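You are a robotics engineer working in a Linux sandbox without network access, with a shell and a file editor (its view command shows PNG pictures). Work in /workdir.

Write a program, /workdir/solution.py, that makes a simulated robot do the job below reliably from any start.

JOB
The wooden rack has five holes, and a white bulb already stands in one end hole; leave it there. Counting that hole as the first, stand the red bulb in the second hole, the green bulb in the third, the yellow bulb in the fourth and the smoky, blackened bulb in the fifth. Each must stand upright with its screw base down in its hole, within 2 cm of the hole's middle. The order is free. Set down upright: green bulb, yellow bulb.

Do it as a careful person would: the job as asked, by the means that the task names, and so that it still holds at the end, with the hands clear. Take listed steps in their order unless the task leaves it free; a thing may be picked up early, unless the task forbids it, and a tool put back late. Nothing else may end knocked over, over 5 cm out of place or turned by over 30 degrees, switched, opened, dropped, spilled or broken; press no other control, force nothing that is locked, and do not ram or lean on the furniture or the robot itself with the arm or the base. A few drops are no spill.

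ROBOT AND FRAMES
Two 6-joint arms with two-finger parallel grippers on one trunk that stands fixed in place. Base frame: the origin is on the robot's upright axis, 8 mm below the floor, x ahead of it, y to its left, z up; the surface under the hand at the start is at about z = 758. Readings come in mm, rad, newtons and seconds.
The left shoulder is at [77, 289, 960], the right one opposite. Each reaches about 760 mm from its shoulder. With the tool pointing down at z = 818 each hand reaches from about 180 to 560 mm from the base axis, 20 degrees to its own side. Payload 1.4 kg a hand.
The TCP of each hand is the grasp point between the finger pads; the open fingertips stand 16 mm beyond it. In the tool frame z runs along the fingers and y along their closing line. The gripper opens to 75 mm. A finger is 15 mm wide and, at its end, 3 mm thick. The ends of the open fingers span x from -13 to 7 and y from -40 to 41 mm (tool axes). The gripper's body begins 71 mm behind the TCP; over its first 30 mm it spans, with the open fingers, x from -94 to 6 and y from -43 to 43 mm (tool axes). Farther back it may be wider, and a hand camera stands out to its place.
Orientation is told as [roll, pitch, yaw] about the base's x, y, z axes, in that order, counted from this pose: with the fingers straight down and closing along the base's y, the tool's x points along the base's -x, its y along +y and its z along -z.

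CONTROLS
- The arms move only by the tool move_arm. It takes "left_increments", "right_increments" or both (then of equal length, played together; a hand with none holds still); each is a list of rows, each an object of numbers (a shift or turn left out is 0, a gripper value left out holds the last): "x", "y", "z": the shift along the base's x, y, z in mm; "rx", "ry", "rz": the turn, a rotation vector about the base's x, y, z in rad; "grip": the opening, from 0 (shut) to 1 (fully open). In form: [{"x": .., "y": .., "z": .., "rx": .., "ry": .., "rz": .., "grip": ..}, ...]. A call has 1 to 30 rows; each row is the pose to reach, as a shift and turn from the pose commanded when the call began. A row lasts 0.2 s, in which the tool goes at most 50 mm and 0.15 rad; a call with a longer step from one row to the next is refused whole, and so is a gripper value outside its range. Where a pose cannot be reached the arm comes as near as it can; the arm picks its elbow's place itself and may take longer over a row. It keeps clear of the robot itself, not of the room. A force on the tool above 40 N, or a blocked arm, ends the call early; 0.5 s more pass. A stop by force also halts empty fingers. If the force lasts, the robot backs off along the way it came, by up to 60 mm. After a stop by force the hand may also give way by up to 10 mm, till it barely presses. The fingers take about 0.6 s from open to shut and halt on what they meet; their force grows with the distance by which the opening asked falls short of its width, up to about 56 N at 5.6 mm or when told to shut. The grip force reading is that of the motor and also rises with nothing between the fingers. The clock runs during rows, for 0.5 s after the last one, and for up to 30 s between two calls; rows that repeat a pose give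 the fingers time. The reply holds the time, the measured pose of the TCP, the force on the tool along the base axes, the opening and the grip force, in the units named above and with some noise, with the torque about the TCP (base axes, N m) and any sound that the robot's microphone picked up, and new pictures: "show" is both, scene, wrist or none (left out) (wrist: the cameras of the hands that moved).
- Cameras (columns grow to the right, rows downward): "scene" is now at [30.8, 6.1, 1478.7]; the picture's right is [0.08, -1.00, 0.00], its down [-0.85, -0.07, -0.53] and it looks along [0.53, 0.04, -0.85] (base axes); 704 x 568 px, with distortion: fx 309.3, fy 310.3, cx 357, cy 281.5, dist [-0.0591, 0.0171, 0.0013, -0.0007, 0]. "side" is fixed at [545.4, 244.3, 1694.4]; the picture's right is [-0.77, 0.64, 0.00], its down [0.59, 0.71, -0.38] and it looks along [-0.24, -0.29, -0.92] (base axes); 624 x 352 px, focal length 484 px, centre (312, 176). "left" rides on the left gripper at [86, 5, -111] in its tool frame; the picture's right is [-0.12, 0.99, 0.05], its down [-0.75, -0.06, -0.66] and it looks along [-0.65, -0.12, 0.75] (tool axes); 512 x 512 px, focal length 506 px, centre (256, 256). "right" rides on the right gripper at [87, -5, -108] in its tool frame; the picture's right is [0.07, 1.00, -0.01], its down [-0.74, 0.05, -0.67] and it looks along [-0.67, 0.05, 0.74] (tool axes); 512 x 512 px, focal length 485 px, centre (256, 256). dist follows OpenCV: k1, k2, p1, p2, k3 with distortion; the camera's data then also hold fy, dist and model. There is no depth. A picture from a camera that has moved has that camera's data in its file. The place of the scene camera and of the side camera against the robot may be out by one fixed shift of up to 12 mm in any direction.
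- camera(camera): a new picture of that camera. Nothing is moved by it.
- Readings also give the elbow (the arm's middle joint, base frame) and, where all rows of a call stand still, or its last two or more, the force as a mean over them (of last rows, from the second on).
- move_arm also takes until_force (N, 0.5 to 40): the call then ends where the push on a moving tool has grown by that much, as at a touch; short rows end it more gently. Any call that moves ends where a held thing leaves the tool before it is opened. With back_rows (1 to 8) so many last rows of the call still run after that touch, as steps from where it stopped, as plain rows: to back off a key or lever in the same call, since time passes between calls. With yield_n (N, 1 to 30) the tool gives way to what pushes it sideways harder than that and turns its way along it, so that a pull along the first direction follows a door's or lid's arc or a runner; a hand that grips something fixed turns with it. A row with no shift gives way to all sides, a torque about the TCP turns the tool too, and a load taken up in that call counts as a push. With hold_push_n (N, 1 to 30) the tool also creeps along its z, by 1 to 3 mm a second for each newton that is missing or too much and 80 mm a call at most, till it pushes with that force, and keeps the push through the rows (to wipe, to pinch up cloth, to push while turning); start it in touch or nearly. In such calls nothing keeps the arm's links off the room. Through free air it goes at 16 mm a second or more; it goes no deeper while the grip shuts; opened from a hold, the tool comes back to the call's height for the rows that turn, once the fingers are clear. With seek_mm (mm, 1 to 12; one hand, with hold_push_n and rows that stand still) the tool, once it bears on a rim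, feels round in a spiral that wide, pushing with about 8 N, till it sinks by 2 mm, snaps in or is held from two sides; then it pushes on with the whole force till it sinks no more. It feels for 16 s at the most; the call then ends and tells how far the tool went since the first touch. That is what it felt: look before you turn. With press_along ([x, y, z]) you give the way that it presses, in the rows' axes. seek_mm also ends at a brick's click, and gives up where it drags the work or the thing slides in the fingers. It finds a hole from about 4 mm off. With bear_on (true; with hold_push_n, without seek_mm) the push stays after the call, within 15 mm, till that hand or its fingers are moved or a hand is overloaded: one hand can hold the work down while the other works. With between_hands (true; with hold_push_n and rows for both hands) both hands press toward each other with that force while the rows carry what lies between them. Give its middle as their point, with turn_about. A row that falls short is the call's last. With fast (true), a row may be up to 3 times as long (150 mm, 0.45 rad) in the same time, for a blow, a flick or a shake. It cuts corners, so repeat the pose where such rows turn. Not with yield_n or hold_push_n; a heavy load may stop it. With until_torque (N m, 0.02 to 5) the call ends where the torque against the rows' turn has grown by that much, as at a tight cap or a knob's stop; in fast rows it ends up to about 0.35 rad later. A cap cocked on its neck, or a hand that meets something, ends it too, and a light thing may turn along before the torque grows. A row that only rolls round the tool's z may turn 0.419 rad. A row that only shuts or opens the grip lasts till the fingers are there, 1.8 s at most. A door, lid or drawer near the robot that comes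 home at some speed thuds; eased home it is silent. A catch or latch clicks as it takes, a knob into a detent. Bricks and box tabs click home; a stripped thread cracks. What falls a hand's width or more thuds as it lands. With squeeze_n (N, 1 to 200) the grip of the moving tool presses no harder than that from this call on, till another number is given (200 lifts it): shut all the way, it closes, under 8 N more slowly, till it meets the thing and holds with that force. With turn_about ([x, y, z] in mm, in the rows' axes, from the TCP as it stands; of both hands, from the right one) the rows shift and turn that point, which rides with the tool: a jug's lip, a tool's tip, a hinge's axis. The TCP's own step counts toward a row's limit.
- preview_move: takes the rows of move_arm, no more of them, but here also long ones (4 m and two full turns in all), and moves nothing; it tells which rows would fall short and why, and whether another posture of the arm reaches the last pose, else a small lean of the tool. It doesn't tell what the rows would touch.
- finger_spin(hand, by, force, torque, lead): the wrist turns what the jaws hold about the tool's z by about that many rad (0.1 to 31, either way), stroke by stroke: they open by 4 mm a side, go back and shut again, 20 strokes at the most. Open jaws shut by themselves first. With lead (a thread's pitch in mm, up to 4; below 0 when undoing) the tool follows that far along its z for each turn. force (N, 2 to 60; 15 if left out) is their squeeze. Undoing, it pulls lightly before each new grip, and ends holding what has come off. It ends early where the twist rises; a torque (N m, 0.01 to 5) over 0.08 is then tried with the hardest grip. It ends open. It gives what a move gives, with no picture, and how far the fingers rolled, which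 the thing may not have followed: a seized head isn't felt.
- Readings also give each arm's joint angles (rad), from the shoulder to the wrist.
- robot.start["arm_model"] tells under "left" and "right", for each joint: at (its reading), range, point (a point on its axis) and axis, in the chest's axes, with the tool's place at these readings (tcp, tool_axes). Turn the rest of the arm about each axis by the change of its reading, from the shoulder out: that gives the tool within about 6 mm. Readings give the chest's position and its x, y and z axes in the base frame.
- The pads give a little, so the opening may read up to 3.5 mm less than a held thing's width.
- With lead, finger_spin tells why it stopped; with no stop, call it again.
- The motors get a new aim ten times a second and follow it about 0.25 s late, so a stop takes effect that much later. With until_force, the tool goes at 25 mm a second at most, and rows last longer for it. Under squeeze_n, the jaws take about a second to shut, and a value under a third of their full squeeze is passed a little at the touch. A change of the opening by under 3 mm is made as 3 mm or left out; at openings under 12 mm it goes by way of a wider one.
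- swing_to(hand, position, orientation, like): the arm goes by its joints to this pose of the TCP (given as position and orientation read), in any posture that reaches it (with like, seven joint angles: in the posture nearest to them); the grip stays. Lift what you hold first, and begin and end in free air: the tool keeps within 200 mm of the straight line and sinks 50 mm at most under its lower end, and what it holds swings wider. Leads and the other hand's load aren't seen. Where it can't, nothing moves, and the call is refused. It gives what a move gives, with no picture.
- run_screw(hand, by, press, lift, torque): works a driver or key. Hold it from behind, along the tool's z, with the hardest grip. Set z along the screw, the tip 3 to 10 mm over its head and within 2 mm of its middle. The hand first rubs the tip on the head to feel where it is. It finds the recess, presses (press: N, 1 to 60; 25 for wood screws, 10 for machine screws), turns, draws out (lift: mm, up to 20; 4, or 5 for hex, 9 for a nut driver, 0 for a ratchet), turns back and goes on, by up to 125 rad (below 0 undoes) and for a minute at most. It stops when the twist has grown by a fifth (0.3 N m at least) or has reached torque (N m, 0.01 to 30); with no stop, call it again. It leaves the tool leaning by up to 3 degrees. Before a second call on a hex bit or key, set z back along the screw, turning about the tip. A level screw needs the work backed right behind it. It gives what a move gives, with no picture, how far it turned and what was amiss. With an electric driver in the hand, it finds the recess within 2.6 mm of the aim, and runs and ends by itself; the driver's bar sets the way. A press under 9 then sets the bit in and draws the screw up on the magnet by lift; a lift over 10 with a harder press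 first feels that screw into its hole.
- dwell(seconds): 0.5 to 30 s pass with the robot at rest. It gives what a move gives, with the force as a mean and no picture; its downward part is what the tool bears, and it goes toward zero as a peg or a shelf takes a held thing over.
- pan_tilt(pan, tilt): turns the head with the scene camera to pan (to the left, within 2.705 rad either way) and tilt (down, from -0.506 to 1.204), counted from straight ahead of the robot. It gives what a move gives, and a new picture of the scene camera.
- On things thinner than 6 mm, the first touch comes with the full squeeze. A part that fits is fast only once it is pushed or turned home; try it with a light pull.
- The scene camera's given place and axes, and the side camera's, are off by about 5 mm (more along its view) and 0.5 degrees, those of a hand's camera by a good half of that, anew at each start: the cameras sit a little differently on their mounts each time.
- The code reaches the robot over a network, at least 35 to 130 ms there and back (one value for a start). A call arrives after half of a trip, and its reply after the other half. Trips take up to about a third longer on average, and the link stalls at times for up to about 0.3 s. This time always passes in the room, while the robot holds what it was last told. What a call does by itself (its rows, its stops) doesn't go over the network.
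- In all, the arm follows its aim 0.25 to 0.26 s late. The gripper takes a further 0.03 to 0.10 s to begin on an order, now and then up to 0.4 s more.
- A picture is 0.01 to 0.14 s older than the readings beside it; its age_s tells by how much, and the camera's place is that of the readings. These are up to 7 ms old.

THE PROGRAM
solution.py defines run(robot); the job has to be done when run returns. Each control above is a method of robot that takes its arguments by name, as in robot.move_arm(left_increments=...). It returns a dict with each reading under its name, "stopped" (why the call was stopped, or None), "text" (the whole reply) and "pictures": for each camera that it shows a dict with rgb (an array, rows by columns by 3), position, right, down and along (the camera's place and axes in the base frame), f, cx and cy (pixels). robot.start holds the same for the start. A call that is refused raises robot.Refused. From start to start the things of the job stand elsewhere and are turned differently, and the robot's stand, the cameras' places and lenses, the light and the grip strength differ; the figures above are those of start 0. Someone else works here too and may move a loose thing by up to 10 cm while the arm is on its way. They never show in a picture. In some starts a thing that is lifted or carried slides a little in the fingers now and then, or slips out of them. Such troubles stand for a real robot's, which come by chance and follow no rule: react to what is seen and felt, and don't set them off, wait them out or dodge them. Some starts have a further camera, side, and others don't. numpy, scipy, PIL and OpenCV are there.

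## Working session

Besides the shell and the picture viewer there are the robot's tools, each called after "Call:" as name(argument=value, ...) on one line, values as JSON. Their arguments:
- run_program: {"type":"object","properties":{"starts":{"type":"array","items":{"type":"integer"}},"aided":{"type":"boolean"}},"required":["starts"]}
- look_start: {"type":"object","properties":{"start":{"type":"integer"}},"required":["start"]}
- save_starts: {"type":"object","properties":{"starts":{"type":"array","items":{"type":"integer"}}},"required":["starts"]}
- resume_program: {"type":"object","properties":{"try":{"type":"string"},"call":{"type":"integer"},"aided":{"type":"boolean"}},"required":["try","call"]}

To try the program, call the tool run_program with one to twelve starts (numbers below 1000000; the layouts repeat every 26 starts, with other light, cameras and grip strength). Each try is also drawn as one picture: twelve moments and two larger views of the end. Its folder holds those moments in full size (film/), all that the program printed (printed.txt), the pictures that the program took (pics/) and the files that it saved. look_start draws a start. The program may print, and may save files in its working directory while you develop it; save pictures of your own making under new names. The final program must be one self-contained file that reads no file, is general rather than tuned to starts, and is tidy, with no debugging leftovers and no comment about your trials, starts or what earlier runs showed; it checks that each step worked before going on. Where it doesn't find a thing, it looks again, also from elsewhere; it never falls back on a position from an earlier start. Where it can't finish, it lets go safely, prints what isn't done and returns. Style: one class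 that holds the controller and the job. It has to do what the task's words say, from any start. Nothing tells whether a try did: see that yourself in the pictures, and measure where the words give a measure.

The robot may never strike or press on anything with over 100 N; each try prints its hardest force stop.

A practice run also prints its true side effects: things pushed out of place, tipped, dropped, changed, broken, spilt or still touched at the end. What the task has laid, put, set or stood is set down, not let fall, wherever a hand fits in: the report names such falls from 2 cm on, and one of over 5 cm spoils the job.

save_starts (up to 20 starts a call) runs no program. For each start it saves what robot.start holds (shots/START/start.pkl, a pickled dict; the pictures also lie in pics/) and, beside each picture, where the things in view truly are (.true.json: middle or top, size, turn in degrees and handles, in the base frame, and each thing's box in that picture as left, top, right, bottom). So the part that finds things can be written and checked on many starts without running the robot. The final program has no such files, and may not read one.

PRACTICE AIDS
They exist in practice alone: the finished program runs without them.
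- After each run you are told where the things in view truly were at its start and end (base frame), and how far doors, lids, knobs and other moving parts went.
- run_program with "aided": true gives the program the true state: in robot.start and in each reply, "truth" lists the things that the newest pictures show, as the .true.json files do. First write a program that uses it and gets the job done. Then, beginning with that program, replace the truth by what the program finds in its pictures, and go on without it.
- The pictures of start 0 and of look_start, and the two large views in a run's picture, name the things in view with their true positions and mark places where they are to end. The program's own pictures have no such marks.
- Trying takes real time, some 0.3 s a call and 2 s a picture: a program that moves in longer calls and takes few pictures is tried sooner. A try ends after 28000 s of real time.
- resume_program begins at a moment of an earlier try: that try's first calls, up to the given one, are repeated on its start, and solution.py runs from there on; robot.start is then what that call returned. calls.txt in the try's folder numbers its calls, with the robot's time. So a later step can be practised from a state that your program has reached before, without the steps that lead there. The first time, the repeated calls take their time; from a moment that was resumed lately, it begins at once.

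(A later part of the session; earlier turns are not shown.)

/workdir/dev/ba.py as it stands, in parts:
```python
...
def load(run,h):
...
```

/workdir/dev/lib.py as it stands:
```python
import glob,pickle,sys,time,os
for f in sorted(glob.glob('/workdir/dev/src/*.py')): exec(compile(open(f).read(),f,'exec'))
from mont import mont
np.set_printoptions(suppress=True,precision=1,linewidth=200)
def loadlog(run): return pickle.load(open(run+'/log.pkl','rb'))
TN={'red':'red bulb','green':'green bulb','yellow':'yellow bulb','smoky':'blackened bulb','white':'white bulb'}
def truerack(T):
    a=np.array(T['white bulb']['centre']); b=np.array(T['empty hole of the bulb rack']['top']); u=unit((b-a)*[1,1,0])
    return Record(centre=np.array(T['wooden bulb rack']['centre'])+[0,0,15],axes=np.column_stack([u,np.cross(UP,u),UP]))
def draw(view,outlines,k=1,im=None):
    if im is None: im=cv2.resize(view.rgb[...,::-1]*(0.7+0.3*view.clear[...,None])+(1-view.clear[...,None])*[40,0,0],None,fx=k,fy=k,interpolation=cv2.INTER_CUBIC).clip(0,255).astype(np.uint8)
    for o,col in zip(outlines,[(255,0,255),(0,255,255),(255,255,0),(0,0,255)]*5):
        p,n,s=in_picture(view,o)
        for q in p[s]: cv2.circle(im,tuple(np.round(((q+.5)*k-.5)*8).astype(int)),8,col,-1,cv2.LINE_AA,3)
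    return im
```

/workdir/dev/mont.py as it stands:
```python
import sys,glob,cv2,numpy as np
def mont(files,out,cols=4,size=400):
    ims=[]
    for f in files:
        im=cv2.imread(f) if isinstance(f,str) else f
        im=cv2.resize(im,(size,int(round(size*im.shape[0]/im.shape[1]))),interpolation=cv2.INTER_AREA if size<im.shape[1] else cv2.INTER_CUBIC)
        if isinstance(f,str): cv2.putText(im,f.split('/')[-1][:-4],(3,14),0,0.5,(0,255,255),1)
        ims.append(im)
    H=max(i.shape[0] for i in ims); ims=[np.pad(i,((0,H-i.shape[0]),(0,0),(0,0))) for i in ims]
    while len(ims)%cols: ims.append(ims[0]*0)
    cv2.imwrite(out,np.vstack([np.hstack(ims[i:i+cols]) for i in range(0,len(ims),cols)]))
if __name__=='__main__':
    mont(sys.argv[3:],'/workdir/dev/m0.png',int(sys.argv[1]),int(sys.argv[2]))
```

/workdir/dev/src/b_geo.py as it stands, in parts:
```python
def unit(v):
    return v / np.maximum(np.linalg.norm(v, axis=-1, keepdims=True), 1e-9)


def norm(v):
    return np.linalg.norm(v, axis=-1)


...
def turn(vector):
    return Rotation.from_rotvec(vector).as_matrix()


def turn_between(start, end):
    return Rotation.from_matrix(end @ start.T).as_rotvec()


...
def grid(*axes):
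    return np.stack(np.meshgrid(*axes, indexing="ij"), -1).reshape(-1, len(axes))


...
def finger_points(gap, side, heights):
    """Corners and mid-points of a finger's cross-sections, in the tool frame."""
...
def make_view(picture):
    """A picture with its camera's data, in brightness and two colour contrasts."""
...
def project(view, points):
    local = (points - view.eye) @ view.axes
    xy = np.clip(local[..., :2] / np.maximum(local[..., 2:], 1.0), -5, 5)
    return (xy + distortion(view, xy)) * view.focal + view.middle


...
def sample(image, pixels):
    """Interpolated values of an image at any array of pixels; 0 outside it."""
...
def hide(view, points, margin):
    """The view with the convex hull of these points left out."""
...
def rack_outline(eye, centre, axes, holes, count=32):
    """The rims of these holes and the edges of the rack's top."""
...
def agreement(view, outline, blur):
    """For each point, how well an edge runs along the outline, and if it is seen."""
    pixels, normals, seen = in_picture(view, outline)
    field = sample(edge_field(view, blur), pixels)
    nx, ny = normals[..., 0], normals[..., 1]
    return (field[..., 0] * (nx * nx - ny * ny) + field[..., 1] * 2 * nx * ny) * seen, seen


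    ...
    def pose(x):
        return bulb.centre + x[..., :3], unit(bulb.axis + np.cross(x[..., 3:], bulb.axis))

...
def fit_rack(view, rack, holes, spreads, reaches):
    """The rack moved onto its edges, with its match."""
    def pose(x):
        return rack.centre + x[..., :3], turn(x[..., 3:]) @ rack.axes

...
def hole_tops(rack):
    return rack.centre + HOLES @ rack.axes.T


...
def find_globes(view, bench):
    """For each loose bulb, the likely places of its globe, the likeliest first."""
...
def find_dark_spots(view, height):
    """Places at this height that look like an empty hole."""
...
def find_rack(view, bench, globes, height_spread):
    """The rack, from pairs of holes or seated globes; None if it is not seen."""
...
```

```bash
cd /workdir && cat dev/ba.py | head -80; ls runs/007_start11 runs/007_start11/pics; python dev/mont.py 5 300 runs/007_start11/pics/*left.png runs/007_start11/pics/*right.png; python -c "
import pickle
d=pickle.load(open('shots/0/start.pkl','rb'))
import pprint; pprint.pprint(d['arm_model']); print(d.keys())"
```

```text
import numpy as np,cv2,pickle,sys,itertools
from scipy.spatial.transform import Rotation as Ro
from scipy.optimize import least_squares
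from scipy.sparse import lil_matrix
from scipy.ndimage import map_coordinates
np.set_printoptions(suppress=True,precision=1,linewidth=200)
DOWN=np.diag([-1.,1,-1])
def rv(v): return Ro.from_rotvec(v).as_matrix()
def holes(rgb):
    g=cv2.GaussianBlur(rgb[...,0].astype(np.float32),(0,0),1)
    cl=cv2.morphologyEx(g,cv2.MORPH_CLOSE,cv2.getStructuringElement(cv2.MORPH_ELLIPSE,(75,75)))
    m=(g<0.72*cl).astype(np.uint8); out=[]
    for c in cv2.findContours(m,cv2.RETR_LIST,cv2.CHAIN_APPROX_NONE)[0]:
        if len(c)<40: continue
        e=cv2.fitEllipse(c); A=np.pi*e[1][0]*e[1][1]/4
        if not(12<e[1][0] and e[1][1]<100 and abs(cv2.contourArea(c)/A-1)<0.04 and e[1][0]>0.4*e[1][1]): continue
        if c.min()<2 or c.max()>509: continue
        out.append(e)
    return out
def load(run,h):
    log=pickle.load(open(run+'/log.pkl','rb'))
    T={t['name']:t for t in log[0][2]['truth']}
    V=[]
    for n,k,r in log:
        if h in r['pictures']:
            c=r['pictures'][h]
            V.append(dict(c=c,R=np.c_[c['right'],c['down'],c['along']],p=np.array(c['position']),tcp=np.array(r[h+'_position']),Rt=Ro.from_euler('xyz',r[h+'_orientation']).as_matrix()@DOWN,q=np.array(r[h+'_joint angles']),F=np.array(r[h+'_contact_force'])))
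    return log,T,V
def proj(v,x,P):
    E=rv(x[:3]); p=v['tcp']+x[3:6]+E@(v['p']-v['tcp']); d=(P-p)@(E@v['R'])
    return 255.5+v['c']['f']*d[...,:2]/d[...,2:]
def solve(run,h):
    log,T,V=load(run,h)
    a=np.array(T['white bulb']['centre']); b=np.array(T['empty hole of the bulb rack']['top']); rc=np.array(T['wooden bulb rack']['centre'])
    u=(b-a)*[1,1,0]; u/=np.linalg.norm(u); H=rc+[0,0,15]+np.outer([-1,0,1,2],u)*68; z0=T['red bulb']['foot_top_z'][0]
    obs=[]
    for i,v in enumerate(V):
        E=holes(v['c']['rgb']); P=proj(v,np.zeros(6),H)
        v['E']=E
    # common rotation by search
    best=None
    for w in itertools.product(np.radians(np.arange(-9,9.1,1.5)),repeat=3):
        s=0
        for v in V:
            if v['E']:
                D=np.linalg.norm(proj(v,np.r_[w,0,0,0],H)[:,None]-np.array([e[0] for e in v['E']]),axis=2).min(1); s+=np.exp(-(D/20)**2).sum()
        if best is None or s>best[0]: best=(s,w)
    x0=np.r_[best[1],0,0,0]
    for i,v in enumerate(V):
        if v['E']:
            C=np.array([e[0] for e in v['E']]); D=np.linalg.norm(proj(v,x0,H)[:,None]-C,axis=2)
            for j in range(4):
                if D[j].min()<30: obs.append((i,H[j],C[D[j].argmin()]))
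        hsv=cv2.cvtColor(cv2.GaussianBlur(v['c']['rgb'],(0,0),1),cv2.COLOR_RGB2HSV)
    sift=cv2.SIFT_create(1500,contrastThreshold=0.02)
    st=np.std([v['c']['rgb'].mean(2) for v in V],0); mask=cv2.erode((cv2.GaussianBlur(np.max([v['c']['rgb'].max(2)-v['c']['rgb'].min(2) for v in V],0),(0,0),2)>35).astype(np.uint8),np.ones((15,15)))
    for v in V: v['k'],v['d']=sift.detectAndCompute(cv2.cvtColor(v['c']['rgb'],cv2.COLOR_RGB2GRAY),mask)
    M=[]
    for i,j in itertools.combinations(range(len(V)),2):
        m=[a for a,b in cv2.BFMatcher().knnMatch(V[i]['d'],V[j]['d'],k=2) if a.distance<0.75*b.distance]
        if len(m)<12: continue
        A=np.float32([V[i]['k'][a.queryIdx].pt for a in m]);B=np.float32([V[j]['k'][a.trainIdx].pt for a in m])
        Hm,inl=cv2.findHomography(A,B,cv2.RANSAC,2.5); inl=inl.ravel()>0
        if inl.sum()>=12:
            s=np.random.permutation(np.where(inl)[0])[:40]; M.append((i,j,A[s]-.25,B[s]-.25))
    def back(v,x,uv):
        E=rv(x[:3]); p=v['tcp']+x[3:6]+E@(v['p']-v['tcp']); d=np.c_[(uv-255.5)/v['c']['f'],np.ones(len(uv))]@(E@v['R']).T
        return p+d*((z0+1-p[2])/d[:,2:])
    def res(X):
        X=X.reshape(-1,6); r=[]
        for i,P,uv in obs: r.append(2*(proj(V[i],X[i],P)-uv))
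        for i,j,A,B in M: r.append((proj(V[j],X[j],back(V[i],X[i],A))-B).ravel())
        r.append(((X-X.mean(0))*[20,20,20,.1,.1,.1]).ravel())
        return np.concatenate(r)
    s=least_squares(res,np.tile(x0,len(V)),loss='soft_l1',f_scale=0.7,x_scale=np.tile([.005]*3+[1]*3,len(V)),max_nfev=40)
    X=s.x.reshape(-1,6); print(run,h,len(obs),len(M),np.median(np.abs(s.fun)))
    for i,(v,x) in enumerate(zip(V,X)):
        print(v['tcp'],'rot',np.degrees(x[:3]),'tool',np.degrees(v['Rt'].T@x[:3]),'t',x[3:],'ttool',v['Rt'].T@x[3:],sum(i in m[:2] for m in M),'q',np.degrees(v['q'][[0,1,3,4,5,6]]).round())
    pickle.dump((V and [{k:v[k] for k in('tcp','Rt','q','F')} for v in V],X),open(f'{run}/ba_{h}.pkl','wb'))
if __name__=='__main__':
runs/007_start11:
calls.txt
film
film.png
log.pkl
pics
printed.txt
solution.py

runs/007_start11/pics:
000_left.json
000_left.png
000_right.json
000_right.png
000_scene.json
000_scene.png
000_side.json
000_side.png
003_scene.json
003_scene.png
004_right.json
004_right.png
005_right.json
005_right.png
007_right.json
007_right.png
008_right.json
008_right.png
010_right.json
010_right.png
011_right.json
011_right.png
013_right.json
013_right.png
014_right.json
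014_right.png
016_right.json
016_right.png
019_left.json
019_left.png
021_left.json
021_left.png
022_left.json
022_left.png
024_left.json
024_left.png
025_left.json
025_left.png
027_left.json
027_left.png
028_left.json
028_left.png
030_left.json
030_left.png
{'left': {'at': [0.58835, 0.35046, 0.0, 1.41686, 1.37357, 1.57045, 0.58294],
          'axis': [[0.0, 0.0, -1.0],
                   [0.555, 0.8319, 0.0],
                   [0.0, 0.0, 0.0],
                   [0.555, 0.8319, 0.0],
                   [0.555, 0.8319, 0.0],
                   [0.8319, -0.555, 0.0007],
                   [-0.0004, 0.0006, 1.0]],
          'point': [[60.0, 300.0, -40.9],
                    [76.6, 288.9, 0.0],
                    [76.6, 288.9, 0.0],
                    [152.0, 238.6, 248.0],
                    [361.7, 98.7, 259.0],
                    [394.6, 76.8, 185.0],
                    [361.7, 98.7, 149.7]],
          'range': [[-2.58309, 3.01942],
                    [-1.53589, 2.05949],
                    [0.0, 0.0],
                    [0.03491, 3.05433],
                    [-1.53589, 1.53589],
                    [0.03491, 3.10669],
                    [-2.05949, 2.05949]],
          'slides': [False, False, False, False, False, False, False],
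          'tcp': [317.8, 98.8, 18.6],
          'tool_axes': [[-1.0, 0.0054, -0.0004],
                        [0.0054, 1.0, -0.0006],
                        [0.0004, -0.0006, -1.0]]},
 'right': {'at': [0.48677, 0.17715, 0.0, 1.63991, 1.31842, 1.56556, 0.48747],
           'axis': [[0.0, 0.0, 1.0],
                    [-0.4677, 0.8839, 0.0],
                    [0.0, 0.0, 0.0],
                    [-0.4677, 0.8839, 0.0],
                    [-0.4677, 0.8839, 0.0],
                    [-0.8839, -0.4677, -0.0061],
                    [0.003, 0.0075, -1.0]],
           'point': [[60.0, -300.0, -40.9],
                     [77.7, -290.6, 0.0],
                     [77.7, -290.6, 0.0],
                     [118.8, -268.9, 259.9],
                     [341.7, -150.9, 258.3],
                     [377.1, -132.2, 184.6],
                     [342.3, -150.4, 149.0]],
           'range': [[-2.58309, 3.01942],
                     [-1.53589, 2.05949],
                     [0.0, 0.0],
                     [0.03491, 3.05433],
                     [-1.53589, 1.53589],
                     [0.03491, 3.10669],
                     [-2.05949, 2.05949]],
           'slides': [False, False, False, False, False, False, False],
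           'tcp': [298.7, -149.4, 17.9],
           'tool_axes': [[-1.0, 0.0008, -0.003],
                         [0.0008, 1.0, 0.0075],
                         [0.003, 0.0075, -1.0]]}}
dict_keys(['stopped', 'text', 'clock', 'left_position', 'left_orientation', 'left_contact_force', 'left_wrist_torque', 'left_finger_gap', 'left_gripper_force', 'left_joint angles', 'left_elbow', 'right_position', 'right_orientation', 'right_contact_force', 'right_wrist_torque', 'right_finger_gap', 'right_gripper_force', 'right_joint angles', 'right_elbow', 'chest position', 'chest axes', 'head pan, tilt', 'pictures', 'arm_model'])
```

View /workdir/dev/m0.png

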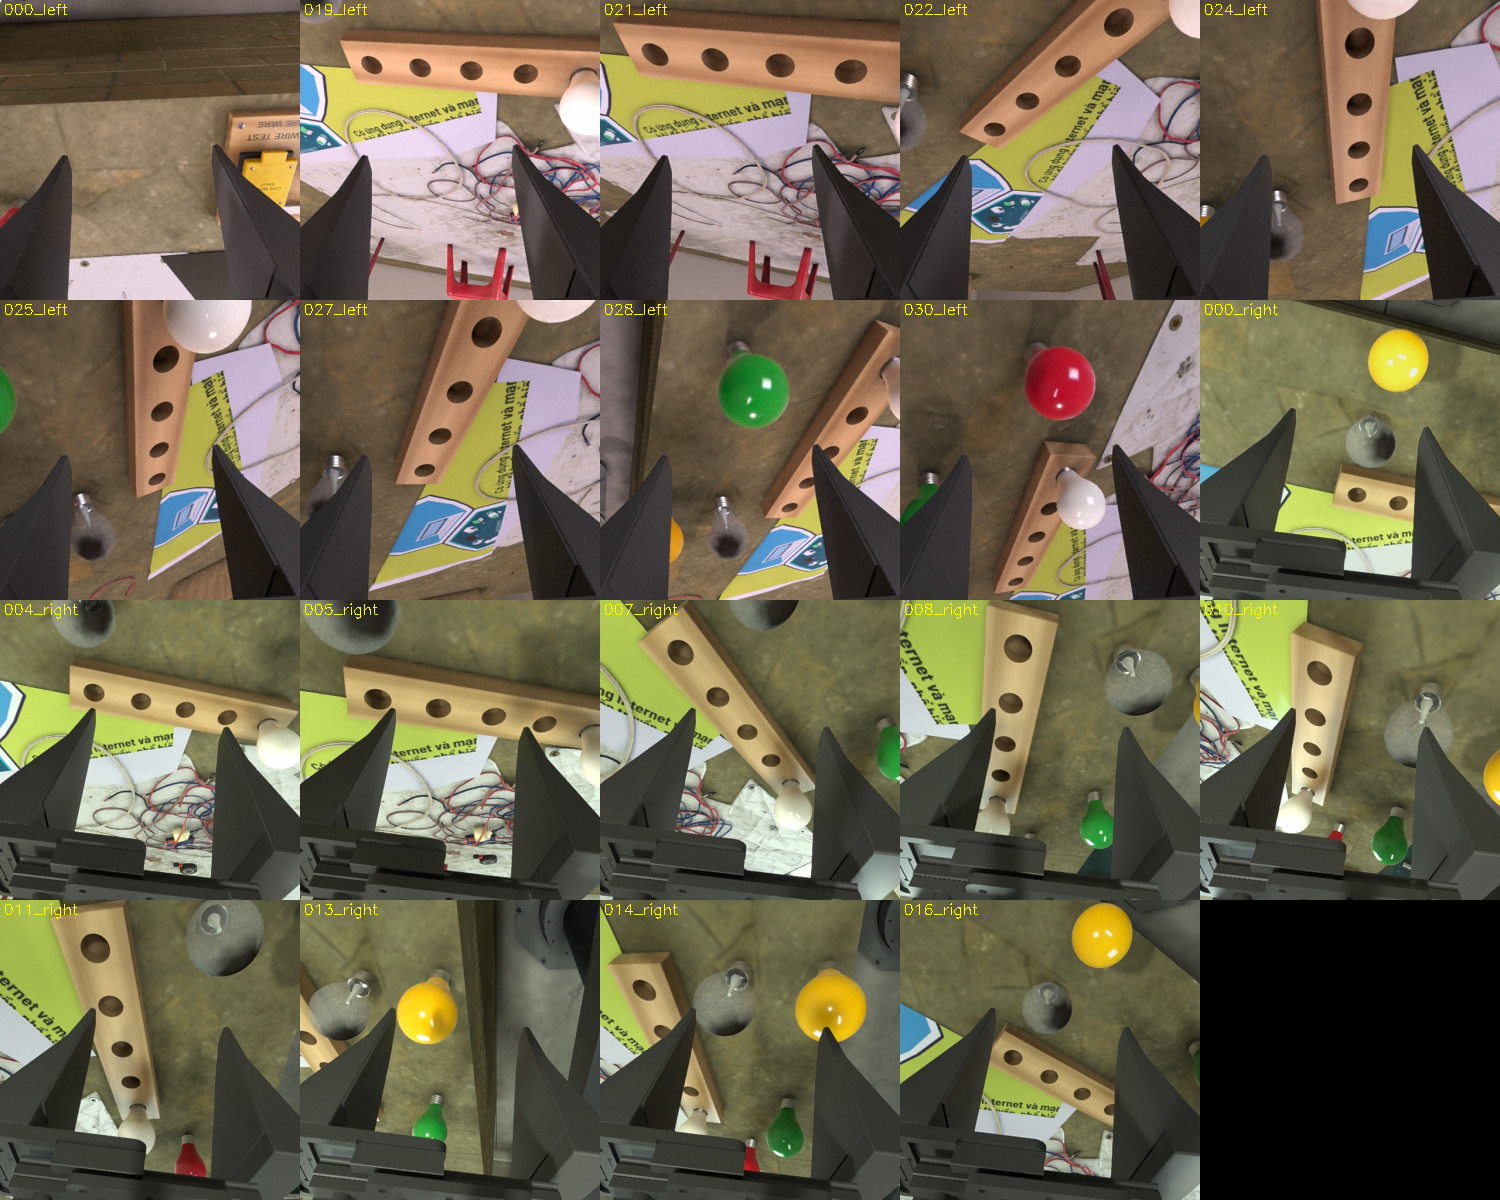

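```bash
cd /workdir && cat > dev/src/c_arm.py <<'EOF'


def sight_rack(view, rack, holes, most_turn):
    """The rack as a hand camera sees it, whose own pose may be far out."""
    tops, best, best_score = hole_tops(rack) - view.eye, None, 0
    pairs = itertools.permutations(find_dark_spots(view, rack.centre[2]), 2)
    for spots, indices in itertools.product(pairs, itertools.combinations(holes, 2)):
        seen, known = unit(np.array(spots) - view.eye), tops[list(indices)]
        rotation = Rotation.align_vectors(seen, unit(known))[0]
        ratio = norm(unit(known[0]) - unit(known[1])) / norm(seen[0] - seen[1])
        if rotation.magnitude() > most_turn or not 0.8 < ratio < 1.25:
            continue
        offset = rack.centre - view.eye + (ratio - 1) * known.mean(0)
        guess = Record(centre=view.eye + rotation.apply(offset),
                       axes=rotation.as_matrix() @ rack.axes)
        found = fit_rack(view, guess, holes, [8, 8, 8, 0.04, 0.04, 0.04], (10, 6, 4, 3))
        score = agreement(view, rack_outline(view.eye, found.centre, found.axes, holes), 0.8)[0].sum()
        if found.match > 0.55 and score > best_score:
            best, best_score = found, score
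    return best


# Arms ----------------------------------------------------------------------
# A pose is a pair of the TCP's position and the tool's axes (as columns).

def turned(matrices, vectors):
    return (matrices @ np.asarray(vectors, float)[..., None])[..., 0]


def angle_about(axis, start, end):
    return np.arctan2(dot(axis, np.cross(start, end)),
                      dot(start, end) - dot(axis, start) * dot(axis, end))


def read_pose(reply, hand):
    return (np.array(reply[hand + "_position"], float),
            Rotation.from_euler("xyz", reply[hand + "_orientation"]).as_matrix() @ TOOL_DOWN)


def make_arm(hand, start):
    model, chest = start["arm_model"][hand], np.array(start["chest position"])
    position, axes = read_pose(start, hand)
    camera = make_view(start["pictures"][hand])
    camera.eye, camera.axes = (camera.eye - position) @ axes, axes.T @ camera.axes
    return Record(
        hand=hand, camera=camera, command=(position, axes),
        at=np.array(model["at"]), limits=np.array(model["range"]),
        pivots=np.array(model["point"]) + chest, hinges=unit(np.array(model["axis"])),
        tcp=np.array(model["tcp"]) + chest,
        tool=Rotation.from_matrix(np.transpose(model["tool_axes"])).as_matrix(),
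        offsets=np.zeros(7), shift=np.zeros(3), sightings=[])


def forward(arm, joints):
    """The pose of the tool at these joint angles."""
    position, axes = arm.tcp, arm.tool
    for i in reversed(range(len(arm.at))):
        rotation = turn((joints[..., i, None] - arm.at[i]) * arm.hinges[i])
        position, axes = arm.pivots[i] + turned(rotation, position - arm.pivots[i]), rotation @ axes
    return position, axes


def inverse(arm, position, axes):
    """Joint angles for poses, and how far they keep from limits and a straight elbow."""
    base, shoulder, _, elbow, wrist, cross, flange = arm.pivots
    swing, pitch, _, _, _, wave, roll = arm.hinges
    hub = flange + roll * dot(cross - flange, roll)
    change = axes @ arm.tool.T
    aim = position + turned(change, hub - arm.tcp) - base
    swung = angle_about(swing, hub - base, aim)
    change = turn(-swung * swing) @ change
    pointing = turned(change, roll)
    waved = ((np.arcsin(np.clip(dot(pointing, pitch), -1, 1)) - np.arcsin(roll @ pitch))
             * np.sign(pitch @ np.cross(wave, roll)))
    pitched = angle_about(pitch, roll, pointing)
    rolled = angle_about(pointing, turned(turn(pitched * pitch), wave), turned(change, wave))
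    reach = (base + turned(turn(-swung * swing), aim) - shoulder
             - turned(turn(pitched * pitch), hub - wrist))
    upper, fore = elbow - shoulder, wrist - elbow
    bend = np.arccos(np.clip((dot(reach, reach) - upper @ upper - fore @ fore)
                             / (2 * norm(upper) * norm(fore)), -1, 1))
    bent = bend - angle_about(pitch, upper, fore)
    raised = angle_about(pitch, upper + turned(turn(bent * pitch), fore), reach)
    joints = arm.at + np.concatenate(
        [swung, raised, 0 * bent, bent, pitched - raised - bent, waved, rolled], -1)
    room = np.minimum(joints - arm.limits[:, 0], arm.limits[:, 1] - joints)
    room[..., 2] = bend[..., 0] - 0.25
    return joints, room.min(-1)


def true_pose(arm, position, axes):
    """Where the tool really is when it reads this pose."""
    position, axes = forward(arm, inverse(arm, position, axes)[0] + arm.offsets)
    return position + arm.shift, axes


def read_joints(arm, position, axes):
    """What the joints read when the tool really has this pose."""
    return inverse(arm, position - arm.shift, axes)[0] - arm.offsets


def without_gripper(camera, gap):
    """A view in the tool's frame with the fingers and their mount left out."""
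    for side in (1, -1):
        camera = hide(camera, finger_points(gap, side, FINGER[:, 0]), 7)
    return hide(camera, grid([-94, 10], [-90, 90], [-64, -90]), 7)


def hand_view(arm, reply):
    """A hand camera's picture, placed where the camera really is."""
    view = make_view(reply["pictures"][arm.hand])
    view.eye, view.axes = arm.camera.eye, arm.camera.axes
    view = without_gripper(view, reply[arm.hand + "_finger_gap"])
    position, axes = true_pose(arm, *read_pose(reply, arm.hand))
    view.eye, view.axes = position + axes @ view.eye, axes @ view.axes
    return view


def fit_arm(arm):
    """Joint offsets and a shift that explain the sightings; gives each one's error in pixels."""
    joints, points, pixels = (np.array(column) for column in zip(*arm.sightings))
    spreads = np.r_[[0.05] * 7, [10.0] * 3]

    def errors(x):
        position, axes = forward(arm, joints + (x * spreads)[:7])
        local = turned(np.swapaxes(axes, 1, 2), points - position - (x * spreads)[7:])
        return project(arm.camera, local) - pixels

    x = least_squares(lambda x: np.r_[errors(x).ravel() / 3, x], 0 * spreads).x
    arm.offsets, arm.shift = (x * spreads)[:7], (x * spreads)[7:]
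    return norm(errors(x))
EOF
cat > dev/t_cal.py <<'EOF'
from lib import *
out={}
for run in sorted(glob.glob('runs/007_*')):
    log=loadlog(run); r=[x[2] for x in log if x[0]=='pan_tilt'][0]; T={t['name']:t for t in r['truth']}
    v=make_view(r['pictures']['scene']); G=find_globes(v,BENCH_Z); rack=find_rack(v,BENCH_Z,G,30); tr=truerack(T); ims=[]
    for h in ('right','left'):
        arm=make_arm(h,log[0][2]); R=[x[2] for x in log[1:] if h in x[2].get('pictures',{})]
        print(run,h,'ik',max(np.abs(inverse(arm,*read_pose(x,h))[0]-x[h+'_joint angles']).max() for x in R).round(4),max(norm(true_pose(arm,*read_pose(x,h))[0]-read_pose(x,h)[0]) for x in R).round(2),'head off',rack.centre-tr.centre)
        for x in R[:6]:
            t0=time.time(); w=hand_view(arm,x); f=sight_rack(w,rack,[1,2,3,4],0.35 if not arm.sightings else 0.15)
            if f is None: print('   none'); ims.append(draw(w,[])); continue
            ims.append(draw(w,[rack_outline(w.eye,f.centre,f.axes,[1,2,3,4])]))
            px=project(w,hole_tops(f)); ok=[i for i in range(1,5) if sample(w.clear,px[i:i+1])[0]>.5]
            pre=norm(project(w,hole_tops(rack))-px)[ok].mean()
            arm.sightings+=[(inverse(arm,*read_pose(x,h))[0],hole_tops(rack)[i],px[i]) for i in ok]
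            e=fit_arm(arm)
            print('   m%.2f n%d pre %.0f'%(f.match,len(ok),pre),f.centre-rack.centre,np.degrees(turn_between(rack.axes,f.axes)),'rms %.1f'%np.sqrt((e**2).mean()),np.degrees(arm.offsets)[[0,1,3,4,5,6]],arm.shift,'%.1fs'%(time.time()-t0))
        out[run,h]=(arm.offsets,arm.shift,rack,arm.sightings)
    if run.endswith(sys.argv[1]): mont(ims,'dev/m0.png',4,384)
pickle.dump(out,open('dev/cal.pkl','wb'))
EOF
python dev/t_cal.py 11
```

```text
runs/007_start11 right ik 0.0037 0.02 head off [ 1.5  3.7 -5.2]
   m0.94 n4 pre 81 [47.1 23.2 43.7] [  2.9 -10.9  -1.8] rms 0.4 [ 0.3  1.3  2.9  3.1  0.5 -0.8] [-3.8 -2.7  0.1] 0.2s
   m0.98 n4 pre 12 [-13.5  -2.6   1.7] [-0.5 -4.9 -1. ] rms 2.5 [-0.5  3.  -2.1  8.2 -0.7 -1.7] [ 7.2  0.4 -4.1] 0.2s
   m0.95 n4 pre 2 [ 1.8 -0.1 -0.3] [-1.  -1.2 -0.4] rms 2.3 [-0.6  3.2 -2.3  8.2 -0.7 -1.7] [ 4.6  0.4 -3.6] 0.2s
   m0.97 n4 pre 14 [ 8.  -5.1 -4.5] [-0.9 -2.4 -0.4] rms 3.6 [-1.4  1.5 -0.6  9.1 -0.1 -2.3] [ 6.6 14.8  1.5] 0.2s
   m0.95 n4 pre 17 [-16.6  -4.4   8.9] [-1.9 -0.1 -1.7] rms 5.5 [-0.1  2.7 -5.4 12.1  0.  -1.1] [  5.7   2.2 -15.8] 0.2s
   m0.95 n4 pre 3 [ 1.2 -1.6 -0.1] [-1.6 -0.6 -0.1] rms 5.1 [ 0.1  2.5 -5.4 12.   0.2 -0.9] [  3.8   1.7 -16.7] 0.3s
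runs/007_start11 left ik 0.0052 0.02 head off [ 1.5  3.7 -5.2]
   m0.95 n4 pre 22 [ -0.8 -10.1  15.6] [-2.3 -0.8  2.7] rms 0.5 [ 0.5  1.   0.6  0.3  1.3 -2.3] [ 1.9  0.7 -0.5] 0.3s
   m0.97 n4 pre 3 [-2.7  1.2  0.8] [ 0.4 -0.9  0.9] rms 0.7 [ 0.5  1.1 -0.2  1.3  1.2 -2.3] [ 5.6 -1.  -1.7] 0.2s
   m0.96 n4 pre 7 [-0.4 -3.3  3.9] [0.6 0.  0.4] rms 2.4 [ 1.   2.7 -2.3  2.2  0.7 -1.6] [10.   8.1 -0.3] 0.2s
   m0.97 n4 pre 7 [ 3.7 -2.7  0.9] [-0.1  1.5  0.4] rms 3.2 [ 1.1  3.7 -3.8  1.9  1.2 -1.9] [ 0.7 11.5  0.2] 0.2s
   m0.94 n4 pre 13 [ 4.4 -2.4  7.9] [-0.   0.5  0.4] rms 3.8 [ 1.1  0.7  1.1  0.3  1.1 -1.8] [ 9.5  5.8 -1.6] 0.2s
   m0.97 n4 pre 3 [-1.1 -1.7  1.2] [0.3 0.5 0.2] rms 3.7 [ 1.   0.8  1.3  0.2  0.7 -1.8] [11.8  7.1  0.6] 0.2s
runs/007_start27 right ik 0.0042 0.02 head off [ 8.1 -5.8  4. ]
   m0.94 n4 pre 29 [-17.4  -0.9 -10.2] [-1.5  1.3 -0.2] rms 0.3 [-0.4 -0.3 -0.8 -1.   0.2 -0.1] [ 1.6 -0.  -0.3] 0.3s
   m0.97 n4 pre 3 [ 0.9 -0.1  1. ] [-1.1 -1.1 -1.1] rms 0.7 [-0.  -0.2 -0.4 -1.6  0.6  0.1] [-0.5 -1.7 -0.1] 0.2s
   m0.96 n3 pre 2 [-1.1 -1.8  1.2] [-1.3  0.  -0.8] rms 0.9 [-0.1 -0.5 -0.1 -1.7  0.6 -0. ] [-1.2 -0.9 -0.4] 0.2s
   m0.96 n4 pre 8 [ 1.6 -5.3 -0.5] [-1.1 -0.2 -0.6] rms 2.4 [-0.5 -2.3  2.3 -1.8  0.8 -0.4] [4.5 9.  3. ] 0.2s
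   m0.95 n4 pre 9 [-2.3 -6.  -1.9] [-1.9  0.6 -1.6] rms 3.5 [-0.6 -0.  -0.1 -1.2  0.3 -0.5] [-0.4  5.5 10.4] 0.2s
   m0.97 n3 pre 5 [-3.1 -0.3  5.1] [-1.5  1.1 -0.5] rms 3.5 [-0.9  0.5 -0.1 -1.4 -0.1 -0.6] [ 0.7  5.4 13.7] 0.2s
runs/007_start27 left ik 0.0028 0.03 head off [ 8.1 -5.8  4. ]
   m0.97 n4 pre 41 [-13.3  21.1 -16.7] [2.6 3.  1.8] rms 0.3 [ 0.7 -0.6 -1.1 -1.2 -0.4 -0.3] [ 1.2 -1.4  0.2] 0.3s
   m0.98 n4 pre 4 [ 0.3 -1.5  2.4] [0.5 0.6 0.7] rms 0.9 [ 0.6 -0.6 -0.1 -2.8 -0.5 -0.8] [-3.   1.7  1.1] 0.3s
   m0.97 n3 pre 3 [-1.9  0.3 -1.4] [0.2 0.8 0.2] rms 1.7 [ 0.5 -1.   0.3 -2.7 -0.8 -0.7] [-0.1  1.   0.9] 0.2s
   m0.98 n4 pre 6 [-1.7  1.6 -3.4] [-0.1  1.4  0.3] rms 2.2 [ 0.8 -1.9  1.6 -2.1 -1.3 -0.1] [12.7  0.4  2.7] 0.2s
   m0.88 n4 pre 6 [-0.6 -0.  -5.9] [-0.3  2.5  0.1] rms 2.6 [ 0.8 -0.1 -0.8 -0.9 -1.7  0. ] [12.2  2.9  8.8] 0.2s
   m0.99 n4 pre 4 [-2.4 -0.8  0.3] [0.3 3.2 0.1] rms 2.6 [ 0.8 -0.1 -0.6 -1.  -1.9  0.1] [14.   4.1  9.5] 0.2s
runs/007_start28 right ik 0.0046 0.0 head off [14.5  2.2 -2.5]
   m0.97 n4 pre 39 [-2.3 21.2 21.3] [ 2.7 -3.2  0.9] rms 0.2 [-0.9  1.2  0.8  0.3  1.1 -0.4] [ 1.2 -1.  -1.4] 0.3s
   m0.96 n4 pre 7 [-4.  -4.5  1.6] [ 0.3 -2.5 -0.3] rms 1.0 [-0.1  1.9 -1.3  2.5  2.1  0.7] [ 5.1  2.3 -4.2] 0.2s
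   m0.96 n4 pre 6 [-2.4  2.4 -1.4] [-1.1 -2.3 -0.4] rms 2.5 [ 0.2  1.5 -1.   2.5  1.8  1. ] [11.2 -1.  -6.6] 0.2s
   m0.94 n4 pre 7 [-1.3 -1.1 -6. ] [-1.2 -0.5 -0.3] rms 2.5 [ 0.2 -0.1  1.   2.9  0.8  1.1] [24.3  0.  -6.5] 0.2s
   m0.94 n4 pre 5 [-2.1 -1.7 -1.5] [-0.8  0.2 -0.8] rms 2.4 [0.6 0.9 0.  3.  0.5 1.4] [25.3 -5.4 -3.7] 0.2s
   m0.94 n4 pre 5 [-1.7  2.3 -1.4] [-0.9  1.1 -0.1] rms 2.6 [ 0.   1.   0.   3.2 -0.3  0.8] [27.3 -4.4 -3.4] 0.2s
runs/007_start28 left ik 0.0028 0.02 head off [14.5  2.2 -2.5]
   m0.97 n4 pre 10 [-5.8 -5.5 10.4] [-0.6 -1.4  0.8] rms 0.3 [-0.   0.9  0.2 -0.4  0.8 -0.8] [ 1.8  0.  -1.3] 0.3s
   m0.98 n4 pre 4 [-4.9  1.5  2.5] [ 0.4 -1.2  0.8] rms 0.7 [-0.1  1.5 -1.3  0.8  0.7 -1. ] [ 4.9 -1.4 -2.8] 0.2s
   m0.99 n4 pre 4 [ 0.  -2.9  0.5] [ 0.6 -0.1 -0.1] rms 1.9 [ 0.1  2.  -1.9  1.1  0.5 -0.7] [ 6.5  2.7 -3.6] 0.2s
   m0.99 n4 pre 4 [ 2.8 -2.3 -1.7] [ 0.1 -0.1  0.2] rms 2.3 [ 0.1  2.2 -2.1  0.7  0.8 -0.8] [ 0.9  3.4 -2.8] 0.3s
   m0.96 n4 pre 10 [ 1.1 -1.9  6.6] [ 0.  -0.4  0.5] rms 3.0 [ 0.3 -0.   0.5  0.9  0.3 -0.6] [14.4  1.6 -6.7] 0.2s
   m0.99 n4 pre 6 [-0.1 -4.1 -1.1] [-0.2  0.4 -0.3] rms 3.3 [-0.4  0.7  0.4  0.7 -0.8 -1.1] [15.7  2.4 -1.6] 0.2s
runs/007_start29 right ik 0.0027 0.0 head off [-3.6 -4.1 15.3]
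   m0.97 n4 pre 26 [-10.2   6.8 -17.3] [-0.1  1.7  3.9] rms 0.6 [-1.4 -1.3 -0.5  0.3 -0.2  1.7] [-1.4 -0.5  2. ] 0.3s
   m0.95 n4 pre 10 [ 5.  -3.5 -0.3] [0.8 0.2 0.7] rms 0.9 [ 0.6 -2.   0.9 -0.9  2.5  3.7] [-5.8  0.3  3.1] 0.2s
   m0.97 n3 pre 1 [0.  0.6 0. ] [-0.1 -0.4  0.2] rms 0.9 [ 0.6 -1.9  0.7 -0.9  2.5  3.7] [-6.  -0.3  3. ] 0.2s
   m0.95 n4 pre 4 [ 1.7 -2.   0.1] [ 0.3 -0.5  0.1] rms 1.4 [ 0.3 -2.1  1.1 -0.6  2.8  3.6] [-5.8  5.5  6. ] 0.2s
   m0.94 n4 pre 7 [-0.9 -2.8 -3. ] [-0.6  0.4 -0.6] rms 2.4 [ 0.7 -0.5 -0.3 -0.6  2.8  3.9] [-8.8  0.8 11.6] 0.2s
   m0.96 n3 pre 5 [-1.7  1.4  2.4] [-0.2  0.4  0.2] rms 2.6 [ 0.3  0.3 -0.5 -0.7  2.3  3.8] [-8.1  1.  16.2] 0.2s
runs/007_start29 left ik 0.0047 0.03 head off [-3.6 -4.1 15.3]
   m0.97 n4 pre 54 [-15.2  28.1 -25.4] [3.2 4.7 0.2] rms 0.1 [ 0.6 -1.3 -1.6 -1.4 -0.9  0.5] [ 0.4 -2.   1. ] 0.3s
   m0.94 n4 pre 5 [ 7.  -2.4 -3.4] [-0.5  1.1 -0.2] rms 1.0 [ 1.  -2.4  0.4 -2.9 -0.4  0.6] [-1.8 -0.7  2.8] 0.2s
   m0.98 n3 pre 6 [3.6 3.1 2.5] [-0.3  1.9 -0.4] rms 2.4 [ 1.5 -2.1  0.2 -3.2  0.8  0.9] [-9.  -0.9  6. ] 0.2s
   m0.98 n4 pre 9 [6.  0.6 3.2] [-0.1 -0.2 -0.4] rms 2.6 [ 1.1 -1.8 -0.1 -4.   2.3  0.4] [-25.8  -7.    7.7] 0.2s
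   m0.84 n4 pre 4 [2.5 2.6 0.1] [ 0.8 -0.7  0.5] rms 2.6 [ 0.5 -1.7  0.6 -4.2  1.6 -0.1] [-25.   -9.9  14.2] 0.2s
   m0.97 n3 pre 5 [-3.4  2.5  8.7] [ 0.6  0.5 -0.2] rms 2.7 [ 0.2 -1.   0.4 -4.5  1.4 -0.2] [-26.2 -11.   17.8] 0.2s
runs/007_start30 right ik 0.0028 0.0 head off [-3.6  6.1  3.4]
   m0.97 n4 pre 8 [2.6 4.8 3.5] [ 2.  -0.6 -1. ] rms 0.2 [ 0.4  0.1  0.2  0.4  0.9 -1.1] [ 0.4 -0.5  0.5] 0.3s
   m0.98 n4 pre 4 [ 1.5 -1.6  1. ] [ 0.8 -2.  -0. ] rms 0.6 [ 1.2 -0.   0.5  0.3  2.2 -0.3] [0.2 1.1 0.2] 0.2s
   m0.97 n4 pre 6 [-1.6 -3.3 -1.3] [-0.9 -1.  -0.4] rms 2.1 [ 1.  -1.4  2.1  0.7  1.9 -0.3] [6.4 7.7 0.8] 0.2s
   m0.96 n4 pre 7 [ 0.2 -5.1 -0.7] [-1.2  0.9 -0.4] rms 1.7 [ 0.9 -2.6  3.5  1.5  1.3 -0.2] [16.5 13.2  3.1] 0.2s
   m0.94 n4 pre 14 [-4.1 -5.3 -9. ] [-0.9  2.  -0.9] rms 3.0 [ 0.7  0.8  1.   1.8 -0.1 -0.3] [17.3  5.  20.8] 0.2s
   m0.97 n4 pre 3 [-3.3 -2.7  5.2] [-1.1  3.4 -0.5] rms 2.9 [ 0.7  1.   1.1  1.8 -0.2 -0.3] [19.1  5.4 22. ] 0.2s
runs/007_start30 left ik 0.004 0.01 head off [-3.6  6.1  3.4]
   m0.97 n4 pre 9 [ 7.   1.5 -8.3] [ 3.4 -0.1 -3.6] rms 0.6 [-1.4 -1.2  0.   0.5 -1.9  3.2] [-3.4 -0.1  0.8] 0.3s
   m0.98 n4 pre 8 [3.9 1.2 1.8] [0.7 0.3 0.3] rms 1.2 [-0.1 -1.5  1.5 -1.6 -0.3  4.3] [-10.9   3.    2.1] 0.2s
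   m0.99 n3 pre 5 [-2.3 -2.7  1.4] [1.  0.3 0.1] rms 2.2 [-0.1 -1.7  1.9 -1.7 -0.5  4.4] [-7.1  4.   0.4] 0.2s
   m0.99 n4 pre 2 [-0.2 -2.1 -3.2] [0.5 0.1 0.2] rms 2.0 [-0.1 -2.1  2.2 -1.9 -0.8  4.4] [-5.5  6.7 -1.5] 0.2s
   m0.98 n4 pre 7 [-2.  -0.4 -4.9] [0.3 1.4 0.2] rms 2.5 [ 0.1 -0.6 -0.1 -1.  -1.1  4.5] [-8.1 11.6 -1.5] 0.2s
   m0.99 n3 pre 4 [ 0.1 -4.7 -2.5] [-0.3  1.2 -0.2] rms 2.7 [-0.3  0.  -0.3 -1.  -1.8  4.4] [-7.1 11.8  2.2] 0.2s
runs/007_start31 right ik 0.0028 0.01 head off [-9.1 -4.3 -3.7]
   m0.92 n4 pre 26 [ 8.  19.4  3. ] [ 1.3 -0.6  2.2] rms 0.3 [-1.2 -0.3  0.7  1.2  0.3  0.6] [-1.8 -1.8  1.1] 0.3s
   m0.91 n4 pre 6 [ 3.1 -3.1 -0.4] [ 0.4 -0.4  0.5] rms 1.0 [ 0.3 -1.1  1.6  0.8  2.2  2.4] [-2.6  0.2  1.6] 0.2s
   m0.96 n3 pre 3 [-2.5 -0.4  0.9] [-0.9  1.3 -0.6] rms 1.4 [ 0.2 -1.3  1.8  0.9  1.9  2.1] [ 0.6 -0.5  0.2] 0.2s
   m0.94 n4 pre 3 [-1.7 -1.9  0.7] [-0.5  1.  -0.2] rms 1.2 [ 0.4 -1.6  2.2  1.1  1.6  2.4] [ 5.6 -2.1 -0.3] 0.2s
   m0.95 n4 pre 4 [-1.9  0.5 -3.4] [-0.   2.  -0.1] rms 1.4 [ 0.8 -0.7  1.2  1.7  1.2  2.9] [ 8.6 -7.2  2.5] 0.2s
   m0.94 n4 pre 2 [-1.1  1.3  0.2] [0.2 3.  0.1] rms 1.5 [ 0.6 -0.5  1.2  1.7  0.9  2.6] [ 9.3 -6.9  3.8] 0.2s
runs/007_start31 left ik 0.006 0.01 head off [-9.1 -4.3 -3.7]
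   m0.92 n4 pre 24 [-8.1 14.4 -7.9] [-0.6  3.7  3.4] rms 0.4 [ 1.4  0.  -0.6 -0.7  0.9 -2.4] [ 2.4 -1.2  0.4] 0.3s
   m0.91 n4 pre 5 [3.3 0.6 0.6] [-0.4  1.3  0.2] rms 1.0 [ 2.5 -0.2  0.4 -1.9  2.8 -1.6] [-1.1 -0.3  1.2] 0.2s
   m0.97 n3 pre 6 [2.6 3.  0.6] [0.7 0.8 0.5] rms 2.1 [ 2.5 -0.5  0.5 -1.7  3.1 -1.9] [-5.9 -2.9  1.6] 0.2s
   m0.97 n4 pre 5 [3.2 1.8 2.9] [0.9 0.7 0.3] rms 2.1 [ 2.  -0.4 -0.1 -1.3  3.4 -2.4] [-13.2  -7.1   1.6] 0.2s
   m0.87 n4 pre 4 [2.8 1.6 0.4] [0.9 0.5 0.6] rms 2.0 [ 1.3 -0.6  0.8 -1.9  2.7 -3.1] [-13.7 -10.    4.6] 0.2s
   m0.97 n4 pre 2 [-3.2  2.3  6.2] [1.3 0.8 0. ] rms 2.0 [ 1.2 -0.5  0.9 -2.   2.6 -3.1] [-13.9 -10.4   5.7] 0.2s
runs/007_start32 right ik 0.0051 0.03 head off [ -3.2 -15.4   2. ]
   m0.94 n4 pre 37 [ 7.3 26.8  1.7] [ 0.2 -1.7  2.9] rms 0.3 [-1.8 -0.6  0.7  1.4  0.3  1.1] [-2.4 -2.2  1.4] 0.3s
   m0.97 n4 pre 3 [ 1.4 -1.3 -0.1] [-0.2 -0.9 -0.1] rms 0.5 [-1.2 -0.7  1.   1.1  1.1  1.7] [-4.1 -2.2  1.7] 0.2s
   m0.97 n4 pre 2 [-1.8  0.1  0.3] [-1.1 -0.5 -0.4] rms 0.9 [-1.2 -0.9  1.4  1.   1.1  1.8] [-2.4 -2.1  1.4] 0.2s
   m0.97 n4 pre 6 [-1.1 -4.2 -1.5] [-0.9  1.  -0.5] rms 1.8 [-1.4 -2.6  4.   0.9  0.7  1.7] [8.4 1.2 3.8] 0.2s
   m0.95 n4 pre 11 [-5.7 -4.4 -4.4] [-1.1  1.1 -0.9] rms 2.9 [-1.3  0.4 -0.2  2.4  0.3  1.8] [ 2.6 -4.   9.9] 0.2s
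   m0.97 n4 pre 3 [-3.3 -0.8  2.8] [-0.9  1.9 -0.4] rms 2.9 [-1.5  0.3  0.2  2.5 -0.1  1.6] [ 5.9 -3.5 10.7] 0.2s
runs/007_start32 left ik 0.0026 0.02 head off [ -3.2 -15.4   2. ]
   m0.97 n4 pre 31 [ 7.  -6.3 17.8] [-2.8 -3.6  1.4] rms 0.3 [ 0.5  1.   0.7  0.4  1.  -1.4] [ 1.1 -0.1 -0.5] 0.2s
   m0.98 n4 pre 4 [-1.   2.5 -0.4] [-0.5 -3.2  0.1] rms 0.9 [ 1.2  1.1 -0.2  1.7  2.  -0.7] [ 3.2 -2.6 -1.1] 0.2s
   m0.97 n4 pre 8 [-0.1  5.5  0.4] [ 0.5 -1.9  0.2] rms 2.3 [ 1.7 -0.5  2.   1.6  3.3  0.4] [  3.8 -10.4   2.3] 0.2s
   m0.90 n4 pre 8 [ 1.1  5.2 -1.1] [ 1.3 -2.2  0.8] rms 2.7 [ 1.3 -1.2  2.5  3.2  2.4  0.5] [ 12.  -15.7   6.9] 0.3s
   m0.87 n4 pre 9 [-5.3  8.   0.8] [1.5 0.2 1.2] rms 3.1 [ 1.1  0.9 -0.3  4.9  1.2  0.6] [ 15.9 -11.6  15.2] 0.2s
   m0.97 n4 pre 6 [-7.6  6.1  7. ] [1.4 1.7 0.8] rms 3.4 [ 1.2  1.  -0.1  4.9  1.1  0.7] [ 18.6 -10.9  16.3] 0.2s
runs/007_start33 right ik 0.0053 0.0 head off [-9.7  4.9  4.3]
   m0.94 n4 pre 15 [ 9.4 -8.8 -6.3] [-2.  -0.4  1. ] rms 0.3 [ 0.  -0.6  0.   0.4 -1.6  1.5] [-2.3  0.4  0.5] 0.3s
   m0.97 n4 pre 3 [ 2.8 -0.1  0. ] [ 0.3 -0.4  0.2] rms 0.6 [ 0.6 -1.1  1.1 -0.5 -0.8  2.1] [-3.4  0.8  1. ] 0.2s
   m0.97 n4 pre 1 [-1.  -0.9  0.2] [-0.7  0.6 -0.4] rms 0.5 [ 0.6 -1.5  1.5 -0.4 -0.8  2.2] [-1.2  1.8  1.1] 0.2s
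   m0.95 n4 pre 1 [-0.1 -0.3 -0.1] [-0.4  1.7 -0.3] rms 0.5 [ 0.6 -1.5  1.6 -0.3 -1.   2.1] [-0.   0.9  0.9] 0.2s
   m0.94 n4 pre 7 [-2.4 -1.5 -4.8] [-0.2  1.5 -0.3] rms 1.5 [ 0.7  0.3  0.1  0.  -1.5  2.4] [ 0.8 -4.2  9.7] 0.2s
   m0.95 n4 pre 3 [-2.3  0.1  1.3] [-0.5  2.2 -0.1] rms 1.7 [ 0.7  0.3  0.2 -0.1 -1.7  2.4] [ 1.9 -4.6 10.3] 0.2s
runs/007_start33 left ik 0.0021 0.01 head off [-9.7  4.9  4.3]
   m0.96 n4 pre 27 [ 12.2 -18.8  -0.9] [-2.6 -0.1  1.2] rms 0.4 [ 0.  -0.7  0.6  1.7  1.2 -1.7] [-1.4  3.   2.2] 0.3s
   m0.97 n4 pre 5 [ 2.9  2.3 -1. ] [-0.2 -0.1  0.2] rms 0.7 [ 1.3 -1.   1.1  1.4  2.9 -0.6] [-3.6  3.1  2.7] 0.2s
   m0.97 n4 pre 5 [-2.7 -2.3  2.4] [0.7 0.5 0.3] rms 2.0 [ 1.4 -1.1  1.4  1.3  2.3 -0.4] [2.  7.4 1.5] 0.2s
   m0.98 n4 pre 2 [ 0.1 -0.  -3.2] [-0.2  2.3  0.1] rms 1.9 [ 1.4 -1.6  2.   1.5  2.1 -0.4] [5.5 6.2 1.7] 0.2s
   m0.96 n4 pre 4 [-0.3  0.6 -3. ] [-0.   1.7  0.2] rms 2.1 [ 1.4 -0.6  0.6  1.8  2.1 -0.4] [1.7 8.2 3.8] 0.2s
   m0.98 n4 pre 4 [-1.5 -2.4  0.2] [ 0.   1.9 -0.1] rms 2.4 [ 0.9 -0.3  0.7  1.8  1.3 -0.8] [3.8 8.3 6.5] 0.2s
```

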